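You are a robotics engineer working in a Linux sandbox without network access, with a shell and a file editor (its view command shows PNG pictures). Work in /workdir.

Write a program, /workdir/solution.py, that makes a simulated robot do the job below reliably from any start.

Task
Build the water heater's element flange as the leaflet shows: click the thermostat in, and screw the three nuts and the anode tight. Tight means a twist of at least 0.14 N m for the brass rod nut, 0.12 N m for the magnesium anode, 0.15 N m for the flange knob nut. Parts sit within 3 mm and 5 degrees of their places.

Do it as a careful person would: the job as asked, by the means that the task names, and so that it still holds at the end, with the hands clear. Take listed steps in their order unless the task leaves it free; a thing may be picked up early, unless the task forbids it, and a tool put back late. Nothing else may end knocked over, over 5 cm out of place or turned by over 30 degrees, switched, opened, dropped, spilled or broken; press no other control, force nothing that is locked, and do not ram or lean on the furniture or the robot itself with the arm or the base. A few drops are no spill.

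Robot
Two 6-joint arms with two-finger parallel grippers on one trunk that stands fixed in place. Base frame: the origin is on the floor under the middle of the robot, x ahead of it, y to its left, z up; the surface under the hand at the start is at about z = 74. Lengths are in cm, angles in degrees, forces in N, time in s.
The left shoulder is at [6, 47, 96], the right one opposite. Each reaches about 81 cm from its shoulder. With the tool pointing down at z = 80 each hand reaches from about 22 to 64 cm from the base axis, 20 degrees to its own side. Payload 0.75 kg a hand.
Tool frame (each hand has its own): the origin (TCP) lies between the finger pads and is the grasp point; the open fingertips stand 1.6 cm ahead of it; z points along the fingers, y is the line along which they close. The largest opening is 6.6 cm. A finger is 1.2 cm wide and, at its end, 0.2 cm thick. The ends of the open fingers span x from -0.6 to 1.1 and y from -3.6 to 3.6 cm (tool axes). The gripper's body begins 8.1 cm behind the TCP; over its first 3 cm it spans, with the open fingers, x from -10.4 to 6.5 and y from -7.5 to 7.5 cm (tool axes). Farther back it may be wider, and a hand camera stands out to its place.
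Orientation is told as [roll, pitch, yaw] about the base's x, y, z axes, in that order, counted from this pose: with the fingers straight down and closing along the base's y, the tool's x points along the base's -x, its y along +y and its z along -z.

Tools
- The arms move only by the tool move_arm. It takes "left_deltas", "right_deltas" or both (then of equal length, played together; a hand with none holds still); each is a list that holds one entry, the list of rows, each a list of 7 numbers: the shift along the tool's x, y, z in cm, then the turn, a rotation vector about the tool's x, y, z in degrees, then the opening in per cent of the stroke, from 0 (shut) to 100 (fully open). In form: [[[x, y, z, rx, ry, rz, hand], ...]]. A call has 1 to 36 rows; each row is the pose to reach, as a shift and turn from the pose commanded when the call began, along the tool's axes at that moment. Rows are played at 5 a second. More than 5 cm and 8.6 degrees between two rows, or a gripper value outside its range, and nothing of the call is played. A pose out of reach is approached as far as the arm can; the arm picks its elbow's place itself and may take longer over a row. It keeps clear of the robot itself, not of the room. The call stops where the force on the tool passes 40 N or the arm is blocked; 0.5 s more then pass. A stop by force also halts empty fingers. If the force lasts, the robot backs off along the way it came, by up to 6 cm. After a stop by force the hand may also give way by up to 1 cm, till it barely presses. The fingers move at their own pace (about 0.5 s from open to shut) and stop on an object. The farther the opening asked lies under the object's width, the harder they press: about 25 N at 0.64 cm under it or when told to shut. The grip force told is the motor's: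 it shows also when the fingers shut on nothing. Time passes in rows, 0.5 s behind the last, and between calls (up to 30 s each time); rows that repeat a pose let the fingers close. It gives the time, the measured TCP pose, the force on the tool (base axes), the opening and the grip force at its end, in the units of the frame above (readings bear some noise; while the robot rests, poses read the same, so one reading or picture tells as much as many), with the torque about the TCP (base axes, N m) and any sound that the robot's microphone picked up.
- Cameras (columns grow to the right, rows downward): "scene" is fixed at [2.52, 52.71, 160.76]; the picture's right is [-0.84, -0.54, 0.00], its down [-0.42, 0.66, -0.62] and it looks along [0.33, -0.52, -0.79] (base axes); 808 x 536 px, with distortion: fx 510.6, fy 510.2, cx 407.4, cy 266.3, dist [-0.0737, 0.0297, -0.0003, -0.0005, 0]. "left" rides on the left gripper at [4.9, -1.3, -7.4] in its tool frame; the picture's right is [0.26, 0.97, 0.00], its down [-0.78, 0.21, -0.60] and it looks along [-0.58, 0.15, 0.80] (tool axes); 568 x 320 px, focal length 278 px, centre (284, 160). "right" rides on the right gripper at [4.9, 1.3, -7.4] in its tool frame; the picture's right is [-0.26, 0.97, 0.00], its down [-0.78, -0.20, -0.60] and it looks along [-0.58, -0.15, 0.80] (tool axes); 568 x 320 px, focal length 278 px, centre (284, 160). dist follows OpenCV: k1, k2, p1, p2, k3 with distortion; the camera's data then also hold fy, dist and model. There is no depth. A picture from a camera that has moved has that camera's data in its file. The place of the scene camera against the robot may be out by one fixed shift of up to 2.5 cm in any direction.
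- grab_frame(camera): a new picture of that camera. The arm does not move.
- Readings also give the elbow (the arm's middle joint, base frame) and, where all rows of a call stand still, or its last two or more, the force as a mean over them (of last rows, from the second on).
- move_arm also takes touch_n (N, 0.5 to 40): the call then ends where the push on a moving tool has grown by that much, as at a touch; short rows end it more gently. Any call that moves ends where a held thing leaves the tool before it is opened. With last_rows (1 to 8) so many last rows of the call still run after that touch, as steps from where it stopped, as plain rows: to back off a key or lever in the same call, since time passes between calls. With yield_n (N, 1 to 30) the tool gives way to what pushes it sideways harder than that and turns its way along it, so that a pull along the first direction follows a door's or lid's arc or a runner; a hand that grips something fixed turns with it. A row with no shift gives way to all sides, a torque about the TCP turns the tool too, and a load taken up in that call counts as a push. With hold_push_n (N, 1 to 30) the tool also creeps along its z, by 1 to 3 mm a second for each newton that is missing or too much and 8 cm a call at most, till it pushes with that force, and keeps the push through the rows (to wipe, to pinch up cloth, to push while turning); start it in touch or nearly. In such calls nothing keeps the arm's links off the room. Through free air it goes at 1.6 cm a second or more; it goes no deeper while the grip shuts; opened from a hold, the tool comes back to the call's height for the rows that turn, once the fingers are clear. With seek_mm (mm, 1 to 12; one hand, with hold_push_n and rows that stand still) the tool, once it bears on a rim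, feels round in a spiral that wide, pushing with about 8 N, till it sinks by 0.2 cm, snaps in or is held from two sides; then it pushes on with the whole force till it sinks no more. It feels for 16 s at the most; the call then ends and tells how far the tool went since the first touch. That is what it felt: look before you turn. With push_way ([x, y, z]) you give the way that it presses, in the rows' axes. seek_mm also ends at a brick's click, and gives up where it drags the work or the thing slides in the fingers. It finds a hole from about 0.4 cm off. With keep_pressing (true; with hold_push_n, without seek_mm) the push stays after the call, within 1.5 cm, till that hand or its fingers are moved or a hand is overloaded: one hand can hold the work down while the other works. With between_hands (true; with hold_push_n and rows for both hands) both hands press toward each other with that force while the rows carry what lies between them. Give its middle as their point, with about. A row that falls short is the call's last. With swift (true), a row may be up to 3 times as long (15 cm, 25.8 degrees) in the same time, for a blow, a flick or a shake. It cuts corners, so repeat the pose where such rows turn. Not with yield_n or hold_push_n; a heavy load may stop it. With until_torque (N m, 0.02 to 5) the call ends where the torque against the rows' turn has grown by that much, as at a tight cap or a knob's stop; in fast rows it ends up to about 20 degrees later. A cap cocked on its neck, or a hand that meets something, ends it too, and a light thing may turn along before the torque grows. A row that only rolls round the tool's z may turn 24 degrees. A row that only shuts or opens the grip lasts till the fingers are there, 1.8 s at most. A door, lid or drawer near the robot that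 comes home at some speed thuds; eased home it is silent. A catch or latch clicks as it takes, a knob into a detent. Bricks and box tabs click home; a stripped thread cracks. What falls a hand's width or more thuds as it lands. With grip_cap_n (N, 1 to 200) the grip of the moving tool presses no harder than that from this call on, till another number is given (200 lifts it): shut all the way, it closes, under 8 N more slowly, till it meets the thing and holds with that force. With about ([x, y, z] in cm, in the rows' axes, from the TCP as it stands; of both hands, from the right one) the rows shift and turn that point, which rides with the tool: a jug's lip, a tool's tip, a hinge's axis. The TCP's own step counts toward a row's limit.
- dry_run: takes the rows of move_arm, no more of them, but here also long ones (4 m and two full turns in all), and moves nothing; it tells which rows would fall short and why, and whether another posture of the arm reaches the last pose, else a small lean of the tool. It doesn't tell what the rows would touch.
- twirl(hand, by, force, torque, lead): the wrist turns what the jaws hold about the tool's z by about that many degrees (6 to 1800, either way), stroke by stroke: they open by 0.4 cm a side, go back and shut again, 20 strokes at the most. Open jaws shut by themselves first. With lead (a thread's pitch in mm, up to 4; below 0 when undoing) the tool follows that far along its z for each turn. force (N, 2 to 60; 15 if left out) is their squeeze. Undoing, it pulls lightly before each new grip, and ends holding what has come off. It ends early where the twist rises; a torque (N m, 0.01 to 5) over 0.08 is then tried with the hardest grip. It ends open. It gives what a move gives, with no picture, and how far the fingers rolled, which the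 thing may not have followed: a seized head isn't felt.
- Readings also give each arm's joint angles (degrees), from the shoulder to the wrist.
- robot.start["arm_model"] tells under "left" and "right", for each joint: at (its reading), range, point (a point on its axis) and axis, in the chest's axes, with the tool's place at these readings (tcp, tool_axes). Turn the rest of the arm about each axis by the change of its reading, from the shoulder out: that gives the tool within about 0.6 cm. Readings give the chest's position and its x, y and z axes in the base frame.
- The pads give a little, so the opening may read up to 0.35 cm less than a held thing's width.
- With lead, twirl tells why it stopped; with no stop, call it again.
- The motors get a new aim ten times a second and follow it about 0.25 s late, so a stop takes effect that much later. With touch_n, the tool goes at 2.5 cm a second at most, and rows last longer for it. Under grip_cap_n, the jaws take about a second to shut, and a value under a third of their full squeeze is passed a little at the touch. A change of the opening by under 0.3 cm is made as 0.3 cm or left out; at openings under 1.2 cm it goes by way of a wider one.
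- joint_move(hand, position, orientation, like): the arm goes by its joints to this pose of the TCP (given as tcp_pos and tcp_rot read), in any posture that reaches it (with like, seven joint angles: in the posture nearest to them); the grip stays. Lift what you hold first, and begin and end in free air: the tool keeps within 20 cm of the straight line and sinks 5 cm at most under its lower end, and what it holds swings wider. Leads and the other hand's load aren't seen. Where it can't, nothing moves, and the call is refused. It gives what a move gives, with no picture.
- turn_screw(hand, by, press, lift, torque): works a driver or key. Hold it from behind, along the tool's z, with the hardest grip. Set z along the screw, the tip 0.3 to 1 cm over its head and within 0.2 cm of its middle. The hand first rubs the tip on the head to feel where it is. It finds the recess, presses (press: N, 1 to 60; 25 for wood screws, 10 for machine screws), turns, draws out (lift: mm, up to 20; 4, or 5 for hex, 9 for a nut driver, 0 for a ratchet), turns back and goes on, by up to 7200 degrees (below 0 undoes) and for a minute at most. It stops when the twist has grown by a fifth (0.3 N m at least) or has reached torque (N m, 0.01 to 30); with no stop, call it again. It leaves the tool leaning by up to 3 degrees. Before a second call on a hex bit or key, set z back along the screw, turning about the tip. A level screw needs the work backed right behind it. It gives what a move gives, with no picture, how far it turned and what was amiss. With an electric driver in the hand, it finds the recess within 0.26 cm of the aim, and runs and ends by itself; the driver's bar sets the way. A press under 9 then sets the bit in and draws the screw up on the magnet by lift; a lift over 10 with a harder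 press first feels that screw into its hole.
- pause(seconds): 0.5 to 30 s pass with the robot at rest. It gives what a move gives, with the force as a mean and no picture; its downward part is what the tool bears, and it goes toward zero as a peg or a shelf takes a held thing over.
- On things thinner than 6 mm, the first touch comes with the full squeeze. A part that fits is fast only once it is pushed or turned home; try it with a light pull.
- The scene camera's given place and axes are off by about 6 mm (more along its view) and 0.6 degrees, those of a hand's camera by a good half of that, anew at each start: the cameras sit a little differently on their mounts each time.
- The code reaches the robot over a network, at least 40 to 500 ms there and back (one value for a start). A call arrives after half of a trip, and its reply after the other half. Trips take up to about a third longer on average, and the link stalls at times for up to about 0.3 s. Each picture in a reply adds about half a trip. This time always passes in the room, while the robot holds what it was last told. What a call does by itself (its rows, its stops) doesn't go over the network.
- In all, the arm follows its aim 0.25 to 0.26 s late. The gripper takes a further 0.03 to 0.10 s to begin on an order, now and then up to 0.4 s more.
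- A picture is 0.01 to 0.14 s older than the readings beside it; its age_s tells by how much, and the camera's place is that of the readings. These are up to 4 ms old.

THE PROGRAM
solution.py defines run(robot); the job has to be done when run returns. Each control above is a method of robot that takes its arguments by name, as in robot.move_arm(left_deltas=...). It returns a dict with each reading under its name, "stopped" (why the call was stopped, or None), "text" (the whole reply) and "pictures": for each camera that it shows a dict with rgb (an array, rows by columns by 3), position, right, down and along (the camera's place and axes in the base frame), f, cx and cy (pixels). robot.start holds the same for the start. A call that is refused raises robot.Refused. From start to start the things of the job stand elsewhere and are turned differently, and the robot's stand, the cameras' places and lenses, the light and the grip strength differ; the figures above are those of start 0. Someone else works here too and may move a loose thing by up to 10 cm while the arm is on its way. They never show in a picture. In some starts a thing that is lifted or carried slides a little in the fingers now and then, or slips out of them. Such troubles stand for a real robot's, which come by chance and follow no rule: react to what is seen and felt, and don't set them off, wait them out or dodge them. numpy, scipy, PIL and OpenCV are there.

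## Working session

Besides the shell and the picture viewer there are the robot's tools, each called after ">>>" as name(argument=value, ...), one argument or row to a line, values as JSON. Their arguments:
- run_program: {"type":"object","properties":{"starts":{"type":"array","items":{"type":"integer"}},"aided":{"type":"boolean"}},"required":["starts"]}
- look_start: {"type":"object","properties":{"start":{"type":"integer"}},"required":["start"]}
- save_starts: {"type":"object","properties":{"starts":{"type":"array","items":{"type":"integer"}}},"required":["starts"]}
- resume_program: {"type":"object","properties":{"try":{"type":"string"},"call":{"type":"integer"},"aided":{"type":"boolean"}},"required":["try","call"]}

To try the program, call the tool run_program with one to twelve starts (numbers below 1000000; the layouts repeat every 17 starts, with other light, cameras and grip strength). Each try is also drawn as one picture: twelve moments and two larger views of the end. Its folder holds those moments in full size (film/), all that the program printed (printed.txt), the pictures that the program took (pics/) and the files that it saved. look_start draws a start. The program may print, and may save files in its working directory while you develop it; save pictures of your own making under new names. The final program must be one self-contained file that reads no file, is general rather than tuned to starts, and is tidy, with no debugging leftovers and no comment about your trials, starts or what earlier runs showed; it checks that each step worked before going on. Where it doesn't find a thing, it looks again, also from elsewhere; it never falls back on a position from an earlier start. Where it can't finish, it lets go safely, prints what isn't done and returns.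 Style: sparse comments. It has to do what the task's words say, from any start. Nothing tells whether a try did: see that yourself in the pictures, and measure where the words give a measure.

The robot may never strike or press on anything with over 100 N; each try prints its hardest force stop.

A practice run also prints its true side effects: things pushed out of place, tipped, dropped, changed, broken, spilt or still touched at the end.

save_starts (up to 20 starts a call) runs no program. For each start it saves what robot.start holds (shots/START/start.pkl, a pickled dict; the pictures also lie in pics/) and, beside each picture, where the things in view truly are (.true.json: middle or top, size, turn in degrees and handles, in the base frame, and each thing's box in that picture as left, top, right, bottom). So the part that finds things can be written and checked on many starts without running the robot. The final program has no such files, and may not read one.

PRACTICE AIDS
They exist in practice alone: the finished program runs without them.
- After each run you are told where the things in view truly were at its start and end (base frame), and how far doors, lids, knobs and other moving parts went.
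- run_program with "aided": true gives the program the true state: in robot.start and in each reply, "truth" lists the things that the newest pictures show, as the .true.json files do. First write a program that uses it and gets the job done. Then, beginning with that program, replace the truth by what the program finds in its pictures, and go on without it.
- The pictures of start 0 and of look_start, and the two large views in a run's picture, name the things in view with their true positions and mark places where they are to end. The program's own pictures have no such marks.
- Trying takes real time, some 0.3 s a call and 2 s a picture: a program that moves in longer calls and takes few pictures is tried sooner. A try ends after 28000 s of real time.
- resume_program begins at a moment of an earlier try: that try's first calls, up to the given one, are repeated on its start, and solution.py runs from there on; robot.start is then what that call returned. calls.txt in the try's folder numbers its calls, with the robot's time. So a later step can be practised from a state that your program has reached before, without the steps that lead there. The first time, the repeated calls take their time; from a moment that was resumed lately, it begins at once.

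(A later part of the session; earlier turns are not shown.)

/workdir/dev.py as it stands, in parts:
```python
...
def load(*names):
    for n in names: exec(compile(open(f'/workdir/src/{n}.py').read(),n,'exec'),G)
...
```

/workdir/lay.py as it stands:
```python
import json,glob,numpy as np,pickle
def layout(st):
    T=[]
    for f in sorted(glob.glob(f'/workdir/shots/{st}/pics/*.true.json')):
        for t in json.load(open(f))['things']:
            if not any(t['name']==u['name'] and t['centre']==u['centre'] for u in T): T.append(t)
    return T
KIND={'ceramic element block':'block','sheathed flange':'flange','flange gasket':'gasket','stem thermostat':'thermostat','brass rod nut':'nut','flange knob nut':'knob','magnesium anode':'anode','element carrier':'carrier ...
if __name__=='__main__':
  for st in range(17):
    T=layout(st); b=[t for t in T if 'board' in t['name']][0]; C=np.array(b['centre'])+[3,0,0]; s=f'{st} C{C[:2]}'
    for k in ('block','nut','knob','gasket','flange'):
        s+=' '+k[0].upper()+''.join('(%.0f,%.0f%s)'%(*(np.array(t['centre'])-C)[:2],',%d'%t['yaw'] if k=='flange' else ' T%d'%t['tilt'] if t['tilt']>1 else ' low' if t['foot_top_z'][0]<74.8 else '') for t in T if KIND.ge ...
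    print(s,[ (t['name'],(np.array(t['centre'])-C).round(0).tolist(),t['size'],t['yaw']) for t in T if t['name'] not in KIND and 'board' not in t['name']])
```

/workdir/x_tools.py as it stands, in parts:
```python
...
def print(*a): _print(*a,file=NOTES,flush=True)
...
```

```bash
cd /workdir; F() { grep -v '^ *File\|^    \|^$' | sed -e 's/; the commanded pose.*//' -e 's/stopped in row/st/' -e 's/ lean 0.0\/0//' -e 's/the torque grew by the amount asked/TQ/'| cut -c1-150; }; echo --- 75; sed -n '/LADDER 0.3/,$p' runs/029_start75/notes.txt | F; for s in 69 83; do echo "--- $s"; sed -n '/===== rod nut/,$p' runs/029_start$s/notes.txt | F | head -60; done; ls runs/029_start75 | grep -v '^o'; cat runs/029_start75/printed.txt | tail -5
```

```text
--- 75
LADDER 0.3
 447 #238/74 twist 31.57 [-0.02 -0.03 -0.09] 2.28 F[1.3, 0.8, 5.2] M[0.16, 0.29, -0.37] st 10 (left hand): TQ
 452 #244/76 turns 0.65 err [ 0.02  0.03 -0.08] yaw 0.0/167.0 [0.02 7.03 3.82] (155.69 0.71) (140.11 0.74) [-0.   -0.02  0.  ] [ 0.93  1.56 -0.  ]
LADDER 0.45
 461 #247/76 twist 39.13 [-0.03 -0.05 -0.06] 2.28 F[3.0, -0.7, 4.1] M[0.13, 0.25, -0.36] st 12 (left hand): TQ
 465 #253/78 turns 0.62 err [ 0.04  0.01 -0.1 ] yaw 0.0/161.0 [0.04 7.01 3.8 ] (150.36 0.68) (132.38 0.74) [ 0.01 -0.04  0.05] [ 0.92  1.57 -0.06]
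LADDER 0.8
 476 #256/78 twist 69.50 [-0.    0.11  0.04] 2.45 F[-6.0, 1.1, 0.3] M[-0.11, -0.11, 0.34] None 
 481 #261/80 turns 0.58 err [ 0.01  0.01 -0.09] yaw -0.0/154.0 [0.01 7.01 3.81] (154.24 0.70) (129.89 0.73) [ 0.01 -0.04  0.05] [ 0.91  1.57 -0.18]
--- 69
===== rod nut 117.5
 123 #70/13 inspect nut left 0.84 err [-0.01  0.06 -0.03] yaw -0.0/14.0 [12.49  0.96 -0.03]
 123 #70/14 seen 0.84 err [-0.01  0.06 -0.03] yaw -0.0/14.0 [12.49  0.96 -0.03]
 123 #70/14 plan nut 0.47 left -50 40 -50.00 [ 0.    1.2  17.17]
 133 #73/15 pre 0.69 err [ 0.    0.   -0.03] yaw -0.0/14.0
 138 #77/15 shut 2.22 [ 0.27 -0.2   0.4  -0.87 -0.56  0.39]
 140 #79/16 held 0.64 err [-0.07 -0.05 -0.08] yaw 0.1/16.0 lean 2.3/1
 154 #84/18 over 0.60 err [-0.03  0.01 -0.11] yaw -0.4/15.0 lean 2.6/1 [-0.32  0.54  3.23  2.46 -0.8  -0.41]
 162 #90/20 align 0.61 err [ 0.06  0.   -0.09] yaw 0.2/16.0 lean 0.1/2 [ 0.26  0.1   1.14  0.12 -0.09  0.2 ]
 169 #95/22 align 0.65 err [ 0.03  0.01 -0.08] yaw 0.0/16.0 lean 0.1/2 [ 0.03  0.02  1.45  0.12 -0.08  0.01]
 171 #96/22 plain [ 0.03  0.01  0.04  0.15 -0.6   0.02] 2.22 F[0.6, -0.4, 4.1] M[0.23, 0.04, -0.03]
 172 #99/24 check 0.69 err [ 0.01  0.01 -0.08] yaw -0.0/16.0 lean 0.6/0 [ 0.02  0.01  0.05  0.13 -0.61 -0.03]
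 177 #102/24 strokes left -20 70 40
 188 #108/26 turns 0.74 err [ 0.01 -0.   -0.14] yaw 0.0/16.0 [ 0.01  1.2  17.16] (342.19 0.92) (20.54 0.93) [0. 0. 0.] [ 0.28 -2.28 -0.6 ]
 191 #112/28 turns 0.61 err [ 0.01 -0.01 -0.1 ] yaw 0.0/16.0 [ 0.01  1.19 17.2 ] (340.99 0.91) (46.63 0.91) [-0.05 -0.02 -0.12] [ 0.26 -2.27 -0.58]
 211 #117/30 turns 0.54 err [ 0.01 -0.01 -0.04] yaw 0.0/180.0 [ 0.01  1.19 16.96] (339.00 0.90) (51.58 0.87) [-0.16 -0.09  0.08] [ 0.28 -2.26 -0.6 ]
 230 #122/32 turns 0.61 err [ 0.03 -0.03 -0.1 ] yaw 0.0/6.0 [ 0.03  1.17 16.7 ] (336.86 0.90) (49.73 0.90) [-0.17 -0.19  0.07] [ 0.27 -2.26 -0.56]
 242 #126/34 turns 0.61 err [ 0.03 -0.03 -0.12] yaw 0.0/-17.0 [ 0.03  1.17 16.58] (338.49 0.90) (51.31 0.90) [-0.09 -0.22  0.03] [ 0.24 -2.28 -0.58]
 252 #129/34 twist 37.05 [ 0.07 -0.13  0.09] 2.22 F[-0.8, 1.4, 2.7] M[-0.07, 0.23, -0.15] st 12 (left hand): TQ
 256 #135/36 turns 0.61 err [ 0.02 -0.01 -0.11] yaw -0.0/-33.0 [ 0.02  1.19 16.59] (338.52 0.91) (46.33 0.91) [-0.12 -0.13 -0.12] [ 0.25 -2.26 -0.62]
 263 #138/36 twist 1.40 [-0.04 -0.07 -0.08] 2.31 F[-0.5, 2.1, -2.3] M[-0.1, -0.09, -0.03] st 4 (left hand): TQ
 270 #144/38 turns 0.60 err [ 0.03 -0.03 -0.08] yaw 0.0/-33.0 [ 0.03  1.17 16.62] (338.41 0.90) (50.09 0.91) [-0.05 -0.07 -0.07] [ 0.25 -2.26 -0.68]
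CHECKPOINT rod_nut call 145
--- 83
===== rod nut 198.7
 206 #101/25 inspect nut right 0.75 err [-0.1  -0.07 -0.05] yaw -0.0/86.0 [-8.9  -2.47 -0.05]
 206 #101/26 seen 0.75 err [-0.1  -0.07 -0.05] yaw -0.0/86.0 [-8.9  -2.47 -0.05]
 206 #101/26 plan nut 0.90 right 10 40 50.00 [ 0.    1.2  17.17]
 212 #104/27 pre 0.52 err [-0.09 -0.01 -0.06] yaw 0.0/86.0
 218 #107/27 shut 2.21 [ 0.05  0.01 -0.04  0.51 -0.14 -0.13]
 220 #109/28 held 0.68 err [ 0.06 -0.02 -0.08] yaw -0.1/78.0 lean 3.2/1
 234 #115/30 over 0.69 err [-0.01 -0.03 -0.07] yaw 39.9/118.0 lean 3.5/1 [ 0.13 -0.01  3.86  1.35 -3.21 -0.15]
 244 #121/32 align 0.64 err [-0.02  0.02 -0.11] yaw 39.6/118.0 lean 0.4/4 [-0.02 -0.18  1.32 -0.43  0.01 -0.36]
 252 #126/34 align 0.61 err [-0.03  0.01 -0.11] yaw 39.7/118.0 lean 0.5/4 [-0.03  0.2   1.22 -0.53  0.12 -0.3 ]
 260 #131/36 align 0.66 err [-0.02  0.03 -0.06] yaw 39.7/118.0 lean 0.8/4 [-0.12 -0.08  1.17 -0.7   0.26 -0.34]
 263 #132/36 plain [ 0.03 -0.03  0.11 -0.44 -0.01 -0.38] 2.21 F[2.3, 0.5, 1.5] M[-0.08, 0.12, -0.01]
 264 #135/38 check 0.66 err [-0.02 -0.02 -0.11] yaw 39.7/117.0 lean 0.8/0 [-0.02 -0.03  0.02 -0.84  0.07 -0.34]
 270 #138/38 strokes left -10 70 40
 284 #145/40 turns 0.83 err [-0.05  0.06 -0.1 ] yaw 0.0/117.0 [-0.05  1.26 17.2 ] (284.09 0.87) (19.93 0.95) [0. 0. 0.] [-0.01 -0.56  0.38]
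 289 #149/42 turns 0.67 err [-0.06  0.03 -0.08] yaw 0.0/117.0 [-0.06  1.23 17.22] (284.00 0.87) (47.80 0.90) [ 0.09 -0.08 -0.08] [-0.   -0.55  0.39]
 309 #154/44 turns 0.72 err [-0.06 -0.01 -0.09] yaw 0.0/194.0 [-0.06  1.19 16.91] (280.13 0.86) (50.99 0.93) [ 0.14 -0.06  0.  ] [ 0.   -0.55  0.39]
 329 #159/46 turns 0.71 err [-0.02  0.04 -0.07] yaw 0.0/181.0 [-0.02  1.24 16.63] (284.07 0.88) (46.87 0.88) [-0.01 -0.12  0.03] [-0.   -0.52  0.39]
 338 #162/48 turns 0.74 err [ 0.    0.03 -0.08] yaw -0.0/127.0 [ 0.    1.23 16.62] (280.85 0.87) (47.90 0.90) [-0.06 -0.13  0.  ] [-0.01 -0.53  0.36]
 347 #165/48 twist 27.57 [-0.02 -0.03  0.07] 2.21 F[-0.1, 0.8, -1.0] M[-0.27, 0.09, -0.24] st 9 (left hand): TQ
 352 #171/50 turns 0.73 err [-0.05  0.06 -0.06] yaw 0.0/120.0 [-0.05  1.26 16.64] (285.77 0.88) (50.30 0.88) [-0.01 -0.13  0.11] [-0.01 -0.53  0.37]
 362 #174/50 twist 31.42 [ 0.04 -0.02  0.13] 2.24 F[-1.2, 1.3, -0.9] M[-0.25, 0.1, -0.18] st 11 (left hand): TQ
 367 #180/52 turns 0.76 err [-0.05  0.04 -0.09] yaw 0.0/118.0 [-0.05  1.24 16.61] (286.31 0.89) (50.06 0.94) [ 0.01 -0.07  0.03] [-0.   -0.52  0.38]
CHECKPOINT rod_nut call 181
 390 #188/54 turns 0.77 err [-0.02  0.02 -0.09] yaw 0.0/118.0 [-0.02  1.22 16.61] (274.13 0.90) (23.17 0.97) [0. 0. 0.] [-0.01 -0.53  0.38]
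 394 #192/56 turns 0.72 err [-0.07  0.06 -0.05] yaw 0.0/118.0 [-0.07  1.26 16.65] (278.33 0.89) (52.91 0.93) [0.1  0.09 0.12] [-0.01 -0.53  0.41]
LADDER 0.14
 401 #195/56 twist 1.88 [ 0.01 -0.04  0.01] 2.37 F[-1.5, 3.0, -1.1] M[-0.13, 0.01, -0.1] st 3 (left hand): TQ
 409 #201/58 turns 0.79 err [-0.05  0.05 -0.07] yaw 0.0/117.0 [-0.05  1.25 16.63] (282.69 0.90) (47.46 0.93) [ 0.02 -0.06  0.04] [-0.03 -0.54  0.28]
LADDER 0.3
 418 #204/58 twist 31.54 [ 0.08 -0.06  0.04] 2.24 F[0.3, 1.2, -1.2] M[-0.13, 0.06, -0.15] st 11 (left hand): TQ
 424 #210/60 turns 0.71 err [-0.08  0.06 -0.07] yaw 0.0/117.0 [-0.08  1.26 16.63] (281.03 0.89) (50.40 0.93) [-0.05 -0.09  0.07] [-0.05 -0.54  0.17]
LADDER 0.45
 433 #213/60 twist 34.28 [-0.01  0.06 -0.11] 2.24 F[-1.2, 0.8, -1.4] M[-0.17, 0.07, -0.05] st 11 (left hand): TQ
 438 #219/62 turns 0.75 err [-0.06  0.05 -0.04] yaw 0.0/117.0 [-0.06  1.25 16.66] (287.37 0.91) (49.35 0.91) [-0.01 -0.1   0.05] [-0.05 -0.54  0.15]
LADDER 0.8
 450 #222/62 twist 69.95 [ 0.08  0.08 -0.02] 2.27 F[-5.6, 3.4, 0.0] M[-0.01, -0.12, -0.03] None 
 456 #227/64 turns 0.71 err [-0.06  0.04 -0.07] yaw 0.0/117.0 [-0.06  1.24 16.63] (284.35 0.90) (47.96 0.90) [-0.01 -0.1   0.05] [-0.06 -0.53  0.11]
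calls.txt
ck_finding_the_carrier.pkl
ck_flange.pkl
ck_knob_nut_1.pkl
film
film.png
log.pkl
notes.txt
pics
printed.txt
raw.pkl
solution.py
sim 484.2 calls 262
```

```bash
cd /workdir; grep -n -A4 '^HOLDS' src/50_grasp.py | tail -3; ls runs/029_start80 | grep '^o0[2-4]'| tr '\n' ' '; cat mont.py; cd runs/029_start80; python ../../mont.py 2>&1 | head -3
```

```text
10-         "flange": (5.3, [12.4], (82, 75, 90, 68, 60, 50, 35, 20, 5)), "gasket": (0.95, [1.35], (42, 48, 53, 35, 25)),
11-         "anode": (2.1, [17.2], (40, 48, 32, 56, 24))}
12-KEYED = ("thermostat", "flange")
o020_placed.jpg o021_inspect.jpg o022_seen.jpg o023_pre.jpg o024_held.jpg o025_over.jpg o026_over.jpg o027_align.jpg o028_align.jpg o029_align.jpg o030_align.jpg o031_align.jpg o032_align.jpg o033_align.jpg o034_align.jpg o035_check.jpg o036_check.jpg o037_over.jpg o038_over.jpg o039_align.jpg o040_align.jpg o041_align.jpg o042_align.jpg o043_align.jpg o044_align.jpg o045_check.jpg o046_check.jpg o047_turns.jpg o048_turns.jpg o049_turns.jpg import sys,cv2,numpy as np
# mont.py out cols scale flip files...
out,cols,sc,flip=sys.argv[1],int(sys.argv[2]),float(sys.argv[3]),int(sys.argv[4])
ims=[]
for f in sys.argv[5:]:
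    im=cv2.imread(f)
    if flip: im=im[::-1,::-1]
    im=cv2.resize(im,None,fx=sc,fy=sc,interpolation=cv2.INTER_CUBIC if sc>1 else cv2.INTER_AREA)
    cv2.putText(im,f.split('/')[-1][:-4],(4,14),0,0.5,(0,255,0),1); ims.append(im)
h=max(i.shape[0] for i in ims); w=max(i.shape[1] for i in ims)
ims=[cv2.copyMakeBorder(i,0,h-i.shape[0],0,w-i.shape[1],0) for i in ims]
while len(ims)%cols: ims.append(ims[0]*0)
cv2.imwrite(out,np.vstack([np.hstack(ims[i:i+cols]) for i in range(0,len(ims),cols)]))
Traceback (most recent call last):
  File "/workdir/runs/029_start80/../../mont.py", line 3, in <module>
    out,cols,sc,flip=sys.argv[1],int(sys.argv[2]),float(sys.argv[3]),int(sys.argv[4])
```

```bash
cd /workdir; cat src/20_fit.py
```

```text
# ---------------------------------------------------------------- fitting models to pictures

# Colour mixes that rise toward the inside of a thing; "any" takes every edge.
TONES = {"dark": (-0.33, -0.34, -0.33), "light": (0.33, 0.34, 0.33), "red": (0.9, -1.1, 0.0),
         "blue": (-0.7, -0.3, 1.25), "brass": (0.7, 0.5, -1.6), "any": None}


class Solid:
    """An upright cylinder (r), box (r a pair) or regular prism (sides) of a model."""

    def __init__(self, x, y, z0, z1, r, tone="any", rims="top bottom side", sides=0, phase=0.0, hole=False):
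        self.centre, self.z0, self.z1, self.r = vec(x, y), z0, z1, r
        self.tone, self.rims, self.hole = tone, rims.split(), hole
        self.round = np.isscalar(r) and not sides
        if np.isscalar(r):
            a = np.radians(phase) + np.arange(sides or 20) * 2 * np.pi / (sides or 20)
            self.corners = self.centre + r * np.c_[np.cos(a), np.sin(a)]
        else:
            self.corners = self.centre + vec(*r) * [(1, 1), (-1, 1), (-1, -1), (1, -1)]
        run = np.roll(self.corners, -1, 0) - self.corners
        self.normals = unit(np.c_[run[:, 1], -run[:, 0], 0 * run[:, 0]])
        reach = (self.normals[:, :2] * self.corners).sum(1)
        self.planes = np.r_[np.c_[self.normals, 0.03 - reach], [[0, 0, 1, 0.03 - z1], [0, 0, -1, z0 + 0.03]]]

    def outline(self, eye, gap):
        """Rows of point, tangent, outward direction and rim number of the outline seen from eye."""
        if self.round:
            n = int(np.clip(2 * np.pi * self.r / gap, 10, 120))
            a = np.arange(n) * 2 * np.pi / n
            out = np.c_[np.cos(a), np.sin(a), 0 * a]
            ring = self.centre + self.r * out[:, :2]
            to_eye = eye[:2] - self.centre
            half = np.arccos(min(1.0, self.r / max(np.linalg.norm(to_eye), 1e-6)))
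            a = np.arctan2(to_eye[1], to_eye[0]) + vec(-half, half) if half else vec()
            post_out = np.c_[np.cos(a), np.sin(a), 0 * a]
            posts = self.centre + self.r * post_out[:, :2]
        else:
            ring, out = [], []
            for a, b, normal in zip(self.corners, np.roll(self.corners, -1, 0), self.normals):
                n = max(1, int(np.linalg.norm(b - a) / gap))
                ring += list(a + (b - a) * (np.arange(n)[:, None] + 1) / (n + 1))
                out += [normal] * n
            ring, out = np.array(ring), np.array(out)
            facing = ((eye[:2] - self.corners) * self.normals[:, :2]).sum(1) > 0
            edge = facing != np.roll(facing, 1)
            posts, post_out = self.corners[edge], unit(self.normals + np.roll(self.normals, 1, 0))[edge]
        front = ((eye[:2] - ring) * out[:, :2]).sum(1) > 0
        along = np.cross(UP, out)
        parts = [np.zeros((0, 10))]
        for number, name, z, up in ((0, "top", self.z1, 1), (1, "bottom", self.z0, -1)):
            face_seen = (eye[2] - z) * up > 0
            if self.hole:
                use, outward = np.full(len(ring), face_seen), out
            else:
                use, outward = front != face_seen, out + up * UP
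                if name == "top" and "face" in self.rims and face_seen:
                    use, outward = use | front, out
            if name in self.rims:
                parts.append(np.c_[ring, np.full(len(ring), z), along, outward, np.full(len(ring), number)][use])
        if "side" in self.rims and not self.hole:
            n = max(1, int((self.z1 - self.z0) / gap))
            z = self.z0 + (self.z1 - self.z0) * (np.arange(n) + 1) / (n + 1)
            for post, outward in zip(posts, post_out):
                parts.append(np.c_[np.tile(post, (n, 1)), z, np.tile(np.r_[UP, outward, 2], (n, 1))])
        return np.concatenate(parts)


def crossed(planes, eye, points):
    """Which sight lines from eye to points pass through the convex body with these planes."""
    a = planes[:, :3] @ eye + planes[:, 3]
    slope = (points - eye) @ planes[:, :3].T
    t = -a / np.where(np.abs(slope) < 1e-9, 1e-9, slope)
    enter = np.where(slope <= -1e-9, t, 0).max(1)
    leave = np.where(slope > -1e-9, t, 1).min(1)
    return np.maximum(enter, 0) < np.minimum(leave, 1)


class Node:
    """A camera or thing whose pose is refined; with a parent it rides on that node."""

    def __init__(self, pose, sigma=None, parent=None, solids=(), screens=()):
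        self.local, self.parent, self.solids = pose, parent, solids
        self.prior = pose
        self.info = self.cov = None
        if sigma is not None:
            sigma = np.asarray(sigma, float)
            self.info = np.linalg.inv(sigma) if sigma.ndim == 2 else np.diag(sigma ** -2.0)
        self.screens = [s.planes for s in solids if not s.hole] + list(screens)

    @property
    def pose(self):
        return self.parent.pose @ self.local if self.parent else self.local

    @property
    def chain(self):
        return ([self] if self.info is not None else []) + (self.parent.chain if self.parent else [])

    def local_of(self, pose):
        return self.parent.pose.inv @ pose if self.parent else pose

    def nudge(self, step):
        self.local = self.local_of(self.pose.nudged(step))

    def strain(self):
        return (self.parent.pose @ self.prior if self.parent else self.prior).step_to(self.pose)


def camera_pose(picture):
    axes = np.c_[picture["right"], picture["down"], picture["along"]]
    return Pose(picture["position"], Rotation.from_matrix(axes).as_matrix())


class View:
    def __init__(self, picture, node):
        self.node, self.rgb, self.screens, self.arm = node, np.asarray(picture["rgb"]), [], None
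        self.focal = vec(picture["f"], picture.get("fy", picture["f"]))
        self.middle = vec(picture["cx"], picture["cy"]) - 0.5
        self.dist = np.asarray(picture.get("dist", np.zeros(5)), float)
        self.size = vec(*self.rgb.shape[1::-1])
        smooth = cv2.GaussianBlur(self.rgb.astype(np.float32), (0, 0), 0.7)
        self.smooth = smooth * (130.0 / max(np.percentile(smooth[::4, ::4, 1], 70), 40.0))

    def project(self, points):
        c = self.node.pose.inv(points)
        u = c[..., :2] / np.maximum(c[..., 2:], 0.05)
        r2 = np.minimum((u ** 2).sum(-1, keepdims=True), 2.0)
        return u * (1 + self.dist[0] * r2 + self.dist[1] * r2 ** 2) * self.focal + self.middle

    def ray(self, pixels):
        u = d = (np.asarray(pixels, float) - self.middle) / self.focal
        for _ in range(5):
            r2 = (u ** 2).sum(-1, keepdims=True)
            u = d / (1 + self.dist[0] * r2 + self.dist[1] * r2 ** 2)
        return unit(np.concatenate([u, np.ones_like(u[..., :1])], -1)) @ self.node.pose.R.T

    def on_level(self, pixels, z):
        ray, eye = self.ray(pixels), self.node.pose.p
        return eye + ray * (z - eye[2]) / np.minimum(ray[..., 2:], -0.02)

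    def sample(self, pixels, image=None):
        flat = pixels.reshape(len(pixels), -1, 2).astype(np.float32)
        values = cv2.remap(self.smooth if image is None else image, flat, None, cv2.INTER_LINEAR,
                           borderMode=cv2.BORDER_REPLICATE)
        return values.reshape(pixels.shape[:-1] + values.shape[2:])

    def sees(self, points, nodes, border=4):
        pixels, pose = self.project(points), self.node.pose
        seen = ((pixels > border) & (pixels < self.size - 1 - border)).all(1) & (pose.inv(points)[:, 2] > 1)
        for node in nodes:
            if node.screens and seen.any():
                back = node.pose.inv
                eye, local = back(pose.p), back(points[seen])
                seen[seen] = ~np.any([crossed(planes, eye, local) for planes in node.screens], 0)
        return seen


class Edges:
    """The model edges that one view should show."""

    def __init__(self, view, things, screens, spacing=4.0):
        eye, rows = view.node.pose.p, [np.zeros((0, 13))]
        for i, thing in enumerate(things):
            pose = thing.pose
            local_eye = pose.inv(eye)
            for j, solid in enumerate(thing.solids):
                if solid.rims:
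                    far = np.linalg.norm(local_eye - np.r_[solid.centre, np.clip(local_eye[2], solid.z0, solid.z1)])
                    o = solid.outline(local_eye, max(far, 6.0) * spacing / view.focal[0])
                    labels = np.tile([i, j, list(TONES).index(solid.tone)], (len(o), 1))
                    rows.append(np.c_[pose(o[:, :3]), o[:, 3:6] @ pose.R.T, o[:, 6:9] @ pose.R.T, o[:, 9], labels])
        rows = np.concatenate(rows)
        rows = rows[view.sees(rows[:, :3], [*things, *screens, *view.screens])]
        self.view, self.things, self.points, self.outward = view, things, rows[:, :3], rows[:, 6:9]
        self.rim, self.thing, self.solid, self.tone = rows[:, 9:].T.astype(int)
        self.pixels = view.project(self.points)
        self.along = unit(view.project(self.points + 0.01 * rows[:, 3:6]) - self.pixels)
        normal = self.along[:, ::-1] * [1, -1]
        side = ((view.project(self.points + 0.01 * self.outward) - self.pixels) * normal).sum(1)
        self.normal = normal * np.where(side < 0, -1, 1)[:, None]

    def response(self, drop):
        """Edge strength from the fall in colour toward the outside, per sample and its tone."""
        strength = np.linalg.norm(drop, axis=-1) * 0.58
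        for number, mix in enumerate(TONES.values()):
            if mix:
                strength[self.tone == number] = drop[self.tone == number] @ np.float32(mix)
        return strength

    def match(self, reach):
        """Finds the best edge within reach pixels along each normal."""
        self.offset = self.strength = np.zeros(len(self.pixels))
        if not len(self.pixels):
            return self
        s = np.arange(-reach - 1.5, reach + 1.75, 0.5)
        line = self.pixels[:, None] + self.normal[:, None] * s[:, None]
        profile = sum(self.view.sample(line + self.along[:, None] * t) for t in (-1.3, 0, 1.3)) / 3
        r, s = self.response(profile[:, :-2] - profile[:, 2:]), s[1:-1]
        peak = (r[:, 1:-1] >= r[:, :-2]) & (r[:, 1:-1] > r[:, 2:]) & (r[:, 1:-1] > 0)
        value = np.where(peak, r[:, 1:-1] / (np.abs(r[:, 1:-1]) + 6) * np.exp(-(s[1:-1] / (reach + 0.5)) ** 2), 0)
        k, i = value.argmax(1) + 1, np.arange(len(r))
        a, b, c = r[i, k - 1], r[i, k], r[i, k + 1]
        self.offset = s[k] + 0.5 * np.clip(0.5 * (c - a) / np.maximum(2 * b - a - c, 1e-6), -0.5, 0.5)
        self.strength = np.where(value.max(1) > 0, b * b / (b * b + 16), 0)
        return self

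    def jacobian(self, nodes):
        """How each sample moves along its normal with the shift and turn of each node."""
        grad = np.stack([((self.view.project(self.points + 0.002 * e) - self.pixels) * self.normal).sum(1) / 0.002
                         for e in np.eye(3)], 1)
        J = np.zeros((len(grad), 6 * len(nodes)))
        for k, node in enumerate(nodes):
            sign = vec(*[node in thing.chain for thing in self.things])[self.thing] - (node in self.view.node.chain)
            lever = np.radians(np.cross(self.points - node.pose.p, grad))
            J[:, 6 * k:6 * k + 6] = np.c_[grad, lever] * sign[:, None]
        return J

    def support(self):
        """Count of the samples that lie on an edge, and of all; holes tell most and count double."""
        weight = 1 + vec(*[self.things[i].solids[j].hole for i, j in zip(self.thing, self.solid)])
        return vec(weight @ (self.strength * (np.abs(self.offset) < 1.1)), weight.sum())

    def best_shift(self, reach, rolls=(0,), mask=None):
        """The shift and roll of the samples in the picture that puts most of them on edges."""
        view, use = self.view, np.ones(len(self.pixels), bool) if mask is None else mask
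        if use.sum() < 6:
            return np.zeros(2), 0.0, 0.0
        soft = cv2.GaussianBlur(view.smooth, (0, 0), 1.0)
        gx, gy = cv2.Sobel(soft, -1, 1, 0, scale=0.125), cv2.Sobel(soft, -1, 0, 1, scale=0.125)
        steps = np.arange(-reach, reach + 0.1, 2.0 if reach > 14 else 1.0)
        shifts = np.stack(np.meshgrid(steps, steps), -1).reshape(-1, 2)
        centre, best = self.pixels[use].mean(0), (-1.0, None, None)
        for roll in rolls:
            spin = rot_z(roll)[:2, :2]
            at = ((self.pixels - centre) @ spin.T + centre)[:, None] + shifts
            normal = (self.normal @ spin.T).astype(np.float32)[:, None, None]
            dx, dy = view.sample(at, gx), view.sample(at, gy)
            r = self.response(-dx * normal[..., 0] - dy * normal[..., 1])
            r = np.maximum(r - 0.6 * np.linalg.norm(dx * normal[..., 1] - dy * normal[..., 0], axis=-1), 0)
            score = (r / (r + 3))[use].mean(0) * (1 - 0.15 * (shifts ** 2).sum(1) / reach ** 2)
            if score.max() > best[0]:
                best = (score.max(), shifts[score.argmax()], roll)
        return best[1], best[2], best[0]


def swing_camera(view, things, screens, reach, rolls=(0,)):
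    """Turns the camera so that the things' outlines fall roughly on their edges."""
    edges = Edges(view, things, screens, 7.0)
    shift, roll, score = edges.best_shift(reach, rolls)
    if score:
        centre = edges.pixels.mean(0)
        goal = (edges.pixels - centre) @ rot_z(roll)[:2, :2].T + centre + shift
        swing = Rotation.align_vectors(view.ray(edges.pixels), view.ray(goal))[0]
        view.node.nudge(np.r_[0, 0, 0, swing.as_rotvec(degrees=True)])
    return score


def refine(views, things, screens=(), reaches=(6, 4, 3, 2, 2)):
    """Moves all free nodes till the outlines lie on the pictures' edges; gives count and share of those found."""
    nodes = list(dict.fromkeys(n for owner in [v.node for v in views] + list(things) for n in owner.chain))
    for reach in reaches:
        found = [Edges(view, things, screens).match(reach) for view in views]
        J = np.concatenate([e.jacobian(nodes) for e in found])
        offset, strength = np.concatenate([e.offset for e in found]), np.concatenate([e.strength for e in found])
        prior = np.zeros((J.shape[1],) * 2)
        for k, node in enumerate(nodes):
            prior[6 * k:6 * k + 6, 6 * k:6 * k + 6] = node.info
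        pull, step = prior @ np.concatenate([node.strain() for node in nodes]), np.zeros(J.shape[1])
        for scale in vec(0.8, 0.5, 0.35, 0.25, 0.25) * reach:
            weight = 0.7 * strength / (1 + ((offset - J @ step) / scale) ** 2) ** 2
            H = J.T @ (J * weight[:, None]) + prior
            step = np.linalg.solve(H, J.T @ (weight * offset) - pull)
        cov = np.linalg.inv(H)
        for k in sorted(range(len(nodes)), key=lambda k: -len(nodes[k].chain)):
            nodes[k].nudge(step[6 * k:6 * k + 6])
            nodes[k].cov = cov[6 * k:6 * k + 6, 6 * k:6 * k + 6]
    refine.found = [Edges(view, things, screens).match(2) for view in views]
    hits, count = sum(edges.support() for edges in refine.found)
    return hits, hits / max(count, 1)
```

```bash
cd /workdir/runs/029_start80; python ../../mont.py ../../tmp/m.jpg 2 0.8 0 o027_align.jpg o028_align.jpg o031_align.jpg o032_align.jpg o049_turns.jpg o050_turns.jpg
```

```text
(no output)
```

View /workdir/tmp/m.jpg

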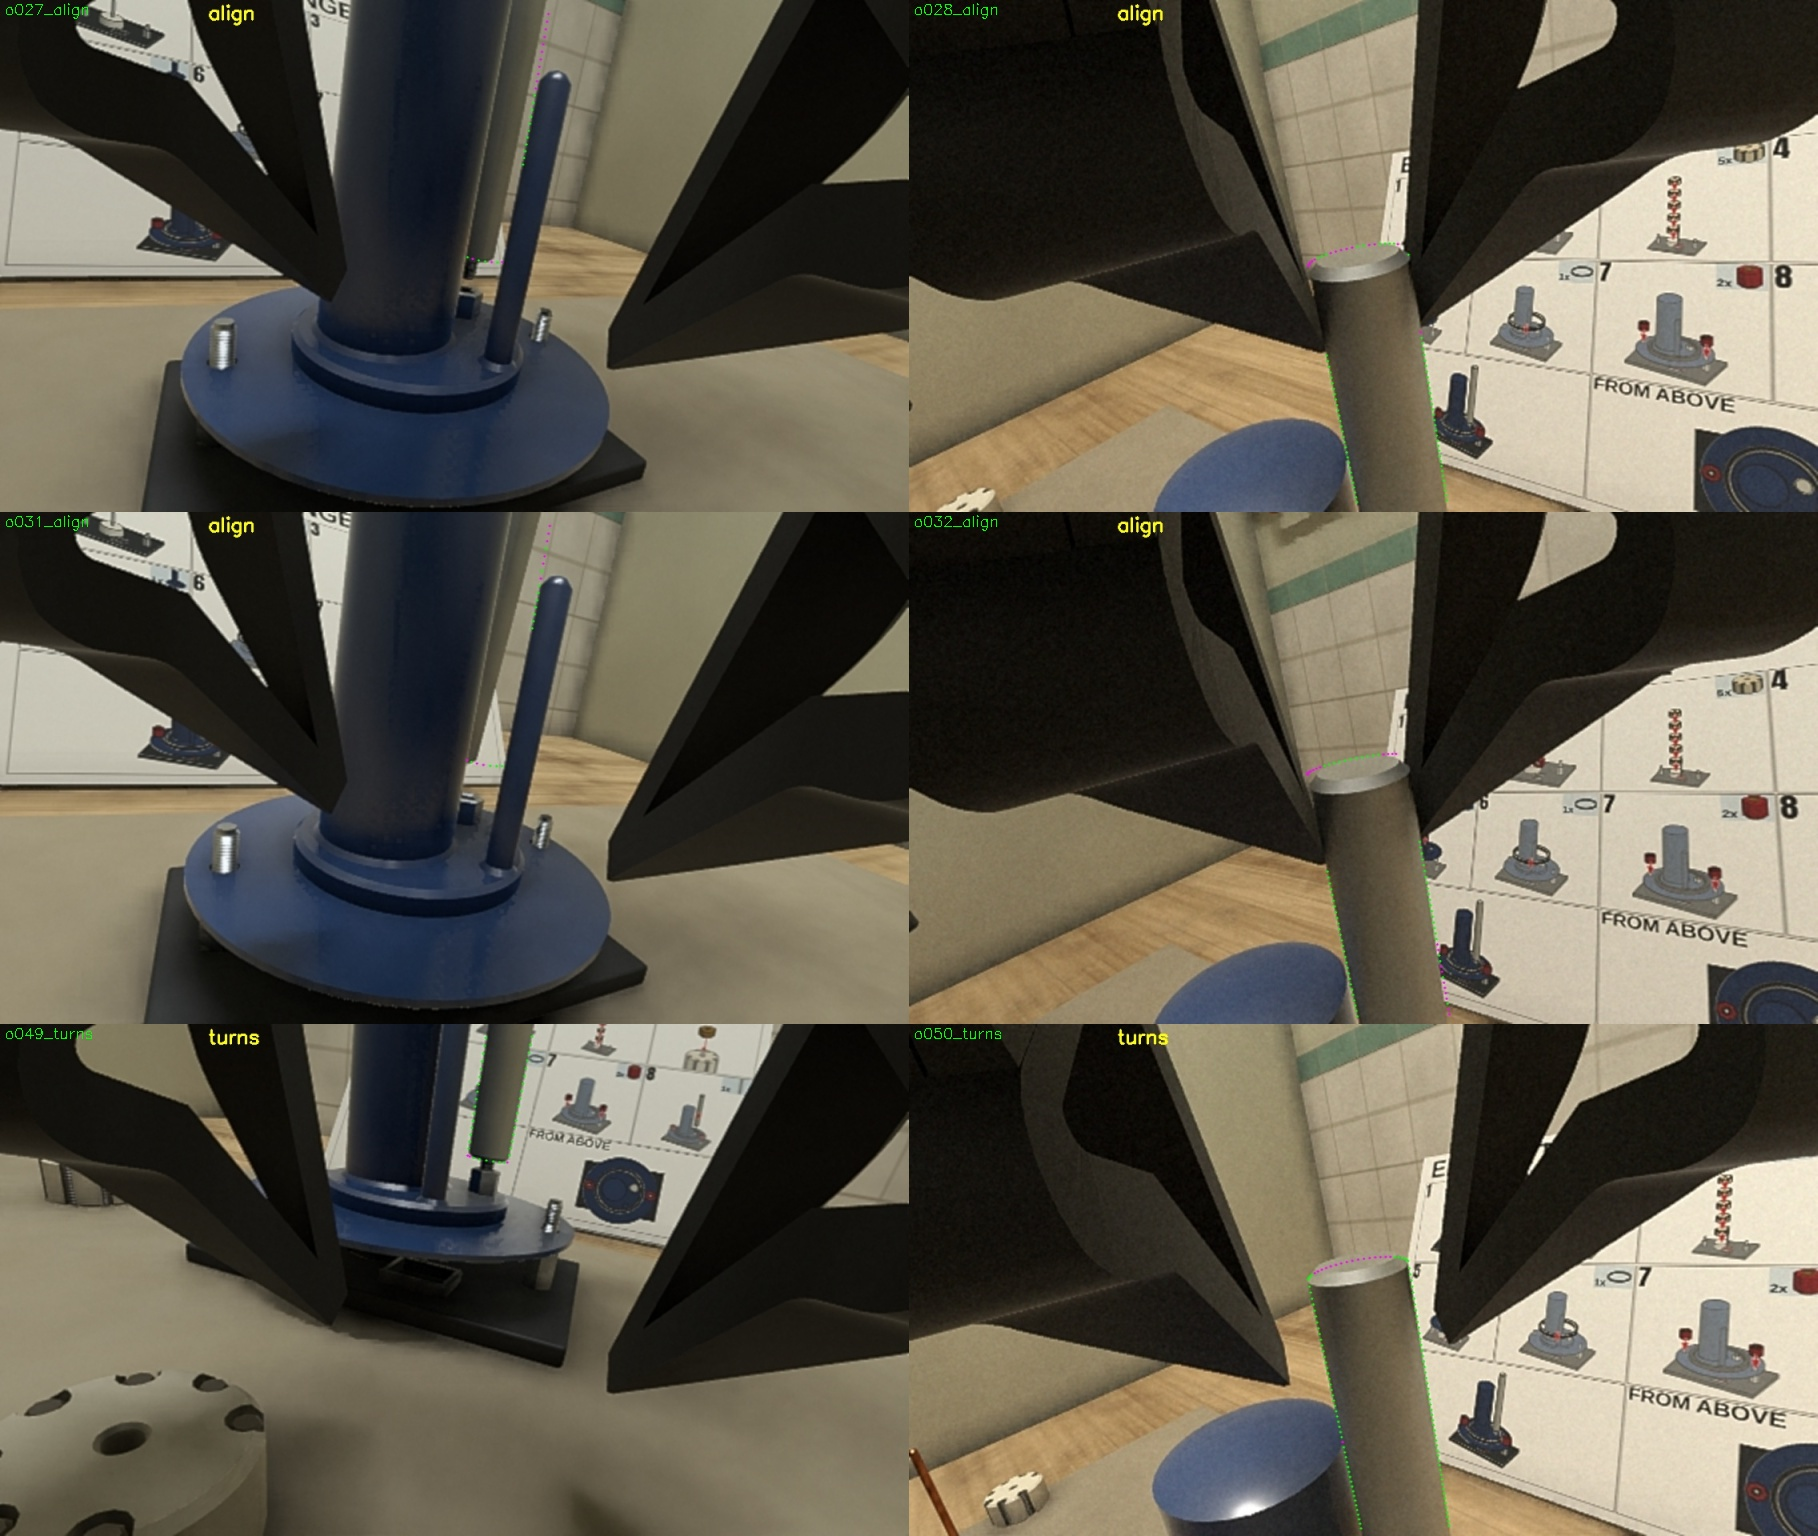

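```bash
cd /workdir/runs/029_start80; python - <<'E'
import cv2,numpy as np
a=cv2.imread('o021_inspect.jpg'); b=cv2.imread('o023_pre.jpg'); c=cv2.imread('o024_held.jpg'); d=cv2.imread('../029_start68/o030_align.jpg'); e=cv2.imread('../029_start68/o029_align.jpg');f=cv2.imread('../029_start68/o037_turns.jpg')
ims=[cv2.resize(x,None,fx=0.8,fy=0.8,interpolation=cv2.INTER_AREA) for x in (a,b,c,d,e,f)]
cv2.imwrite('../../tmp/m.jpg',np.vstack([np.hstack(ims[i:i+2]) for i in (0,2,4)]))
E
cd /workdir; python - <<'E'
import json,glob
for t in json.load(open(glob.glob('start0/pics/*scene*.true.json')[0] if glob.glob('start0/pics/*scene*.true.json') else glob.glob('shots/0/pics/*scene*.true.json')[0])):
    if 'anode' in t['name'] or 'cup' in t['name'] or 'stand' in t['name'] or 'holder' in t['name']: print(t)
E
python lay.py 2>/dev/null | sed -n 4p | cut -c1-600
```

```text
3 C[53.5  2.5] B(-17,14)(-11,25)(10,28)(-16,34)(-22,21 T16) N(-13,4) K(12,-35)(-9,-2) G(1,-46 T8) F(2,-22,-90) []Traceback (most recent call last):
  File "<stdin>", line 3, in <module>
TypeError: string indices must be integers, not 'str'
```

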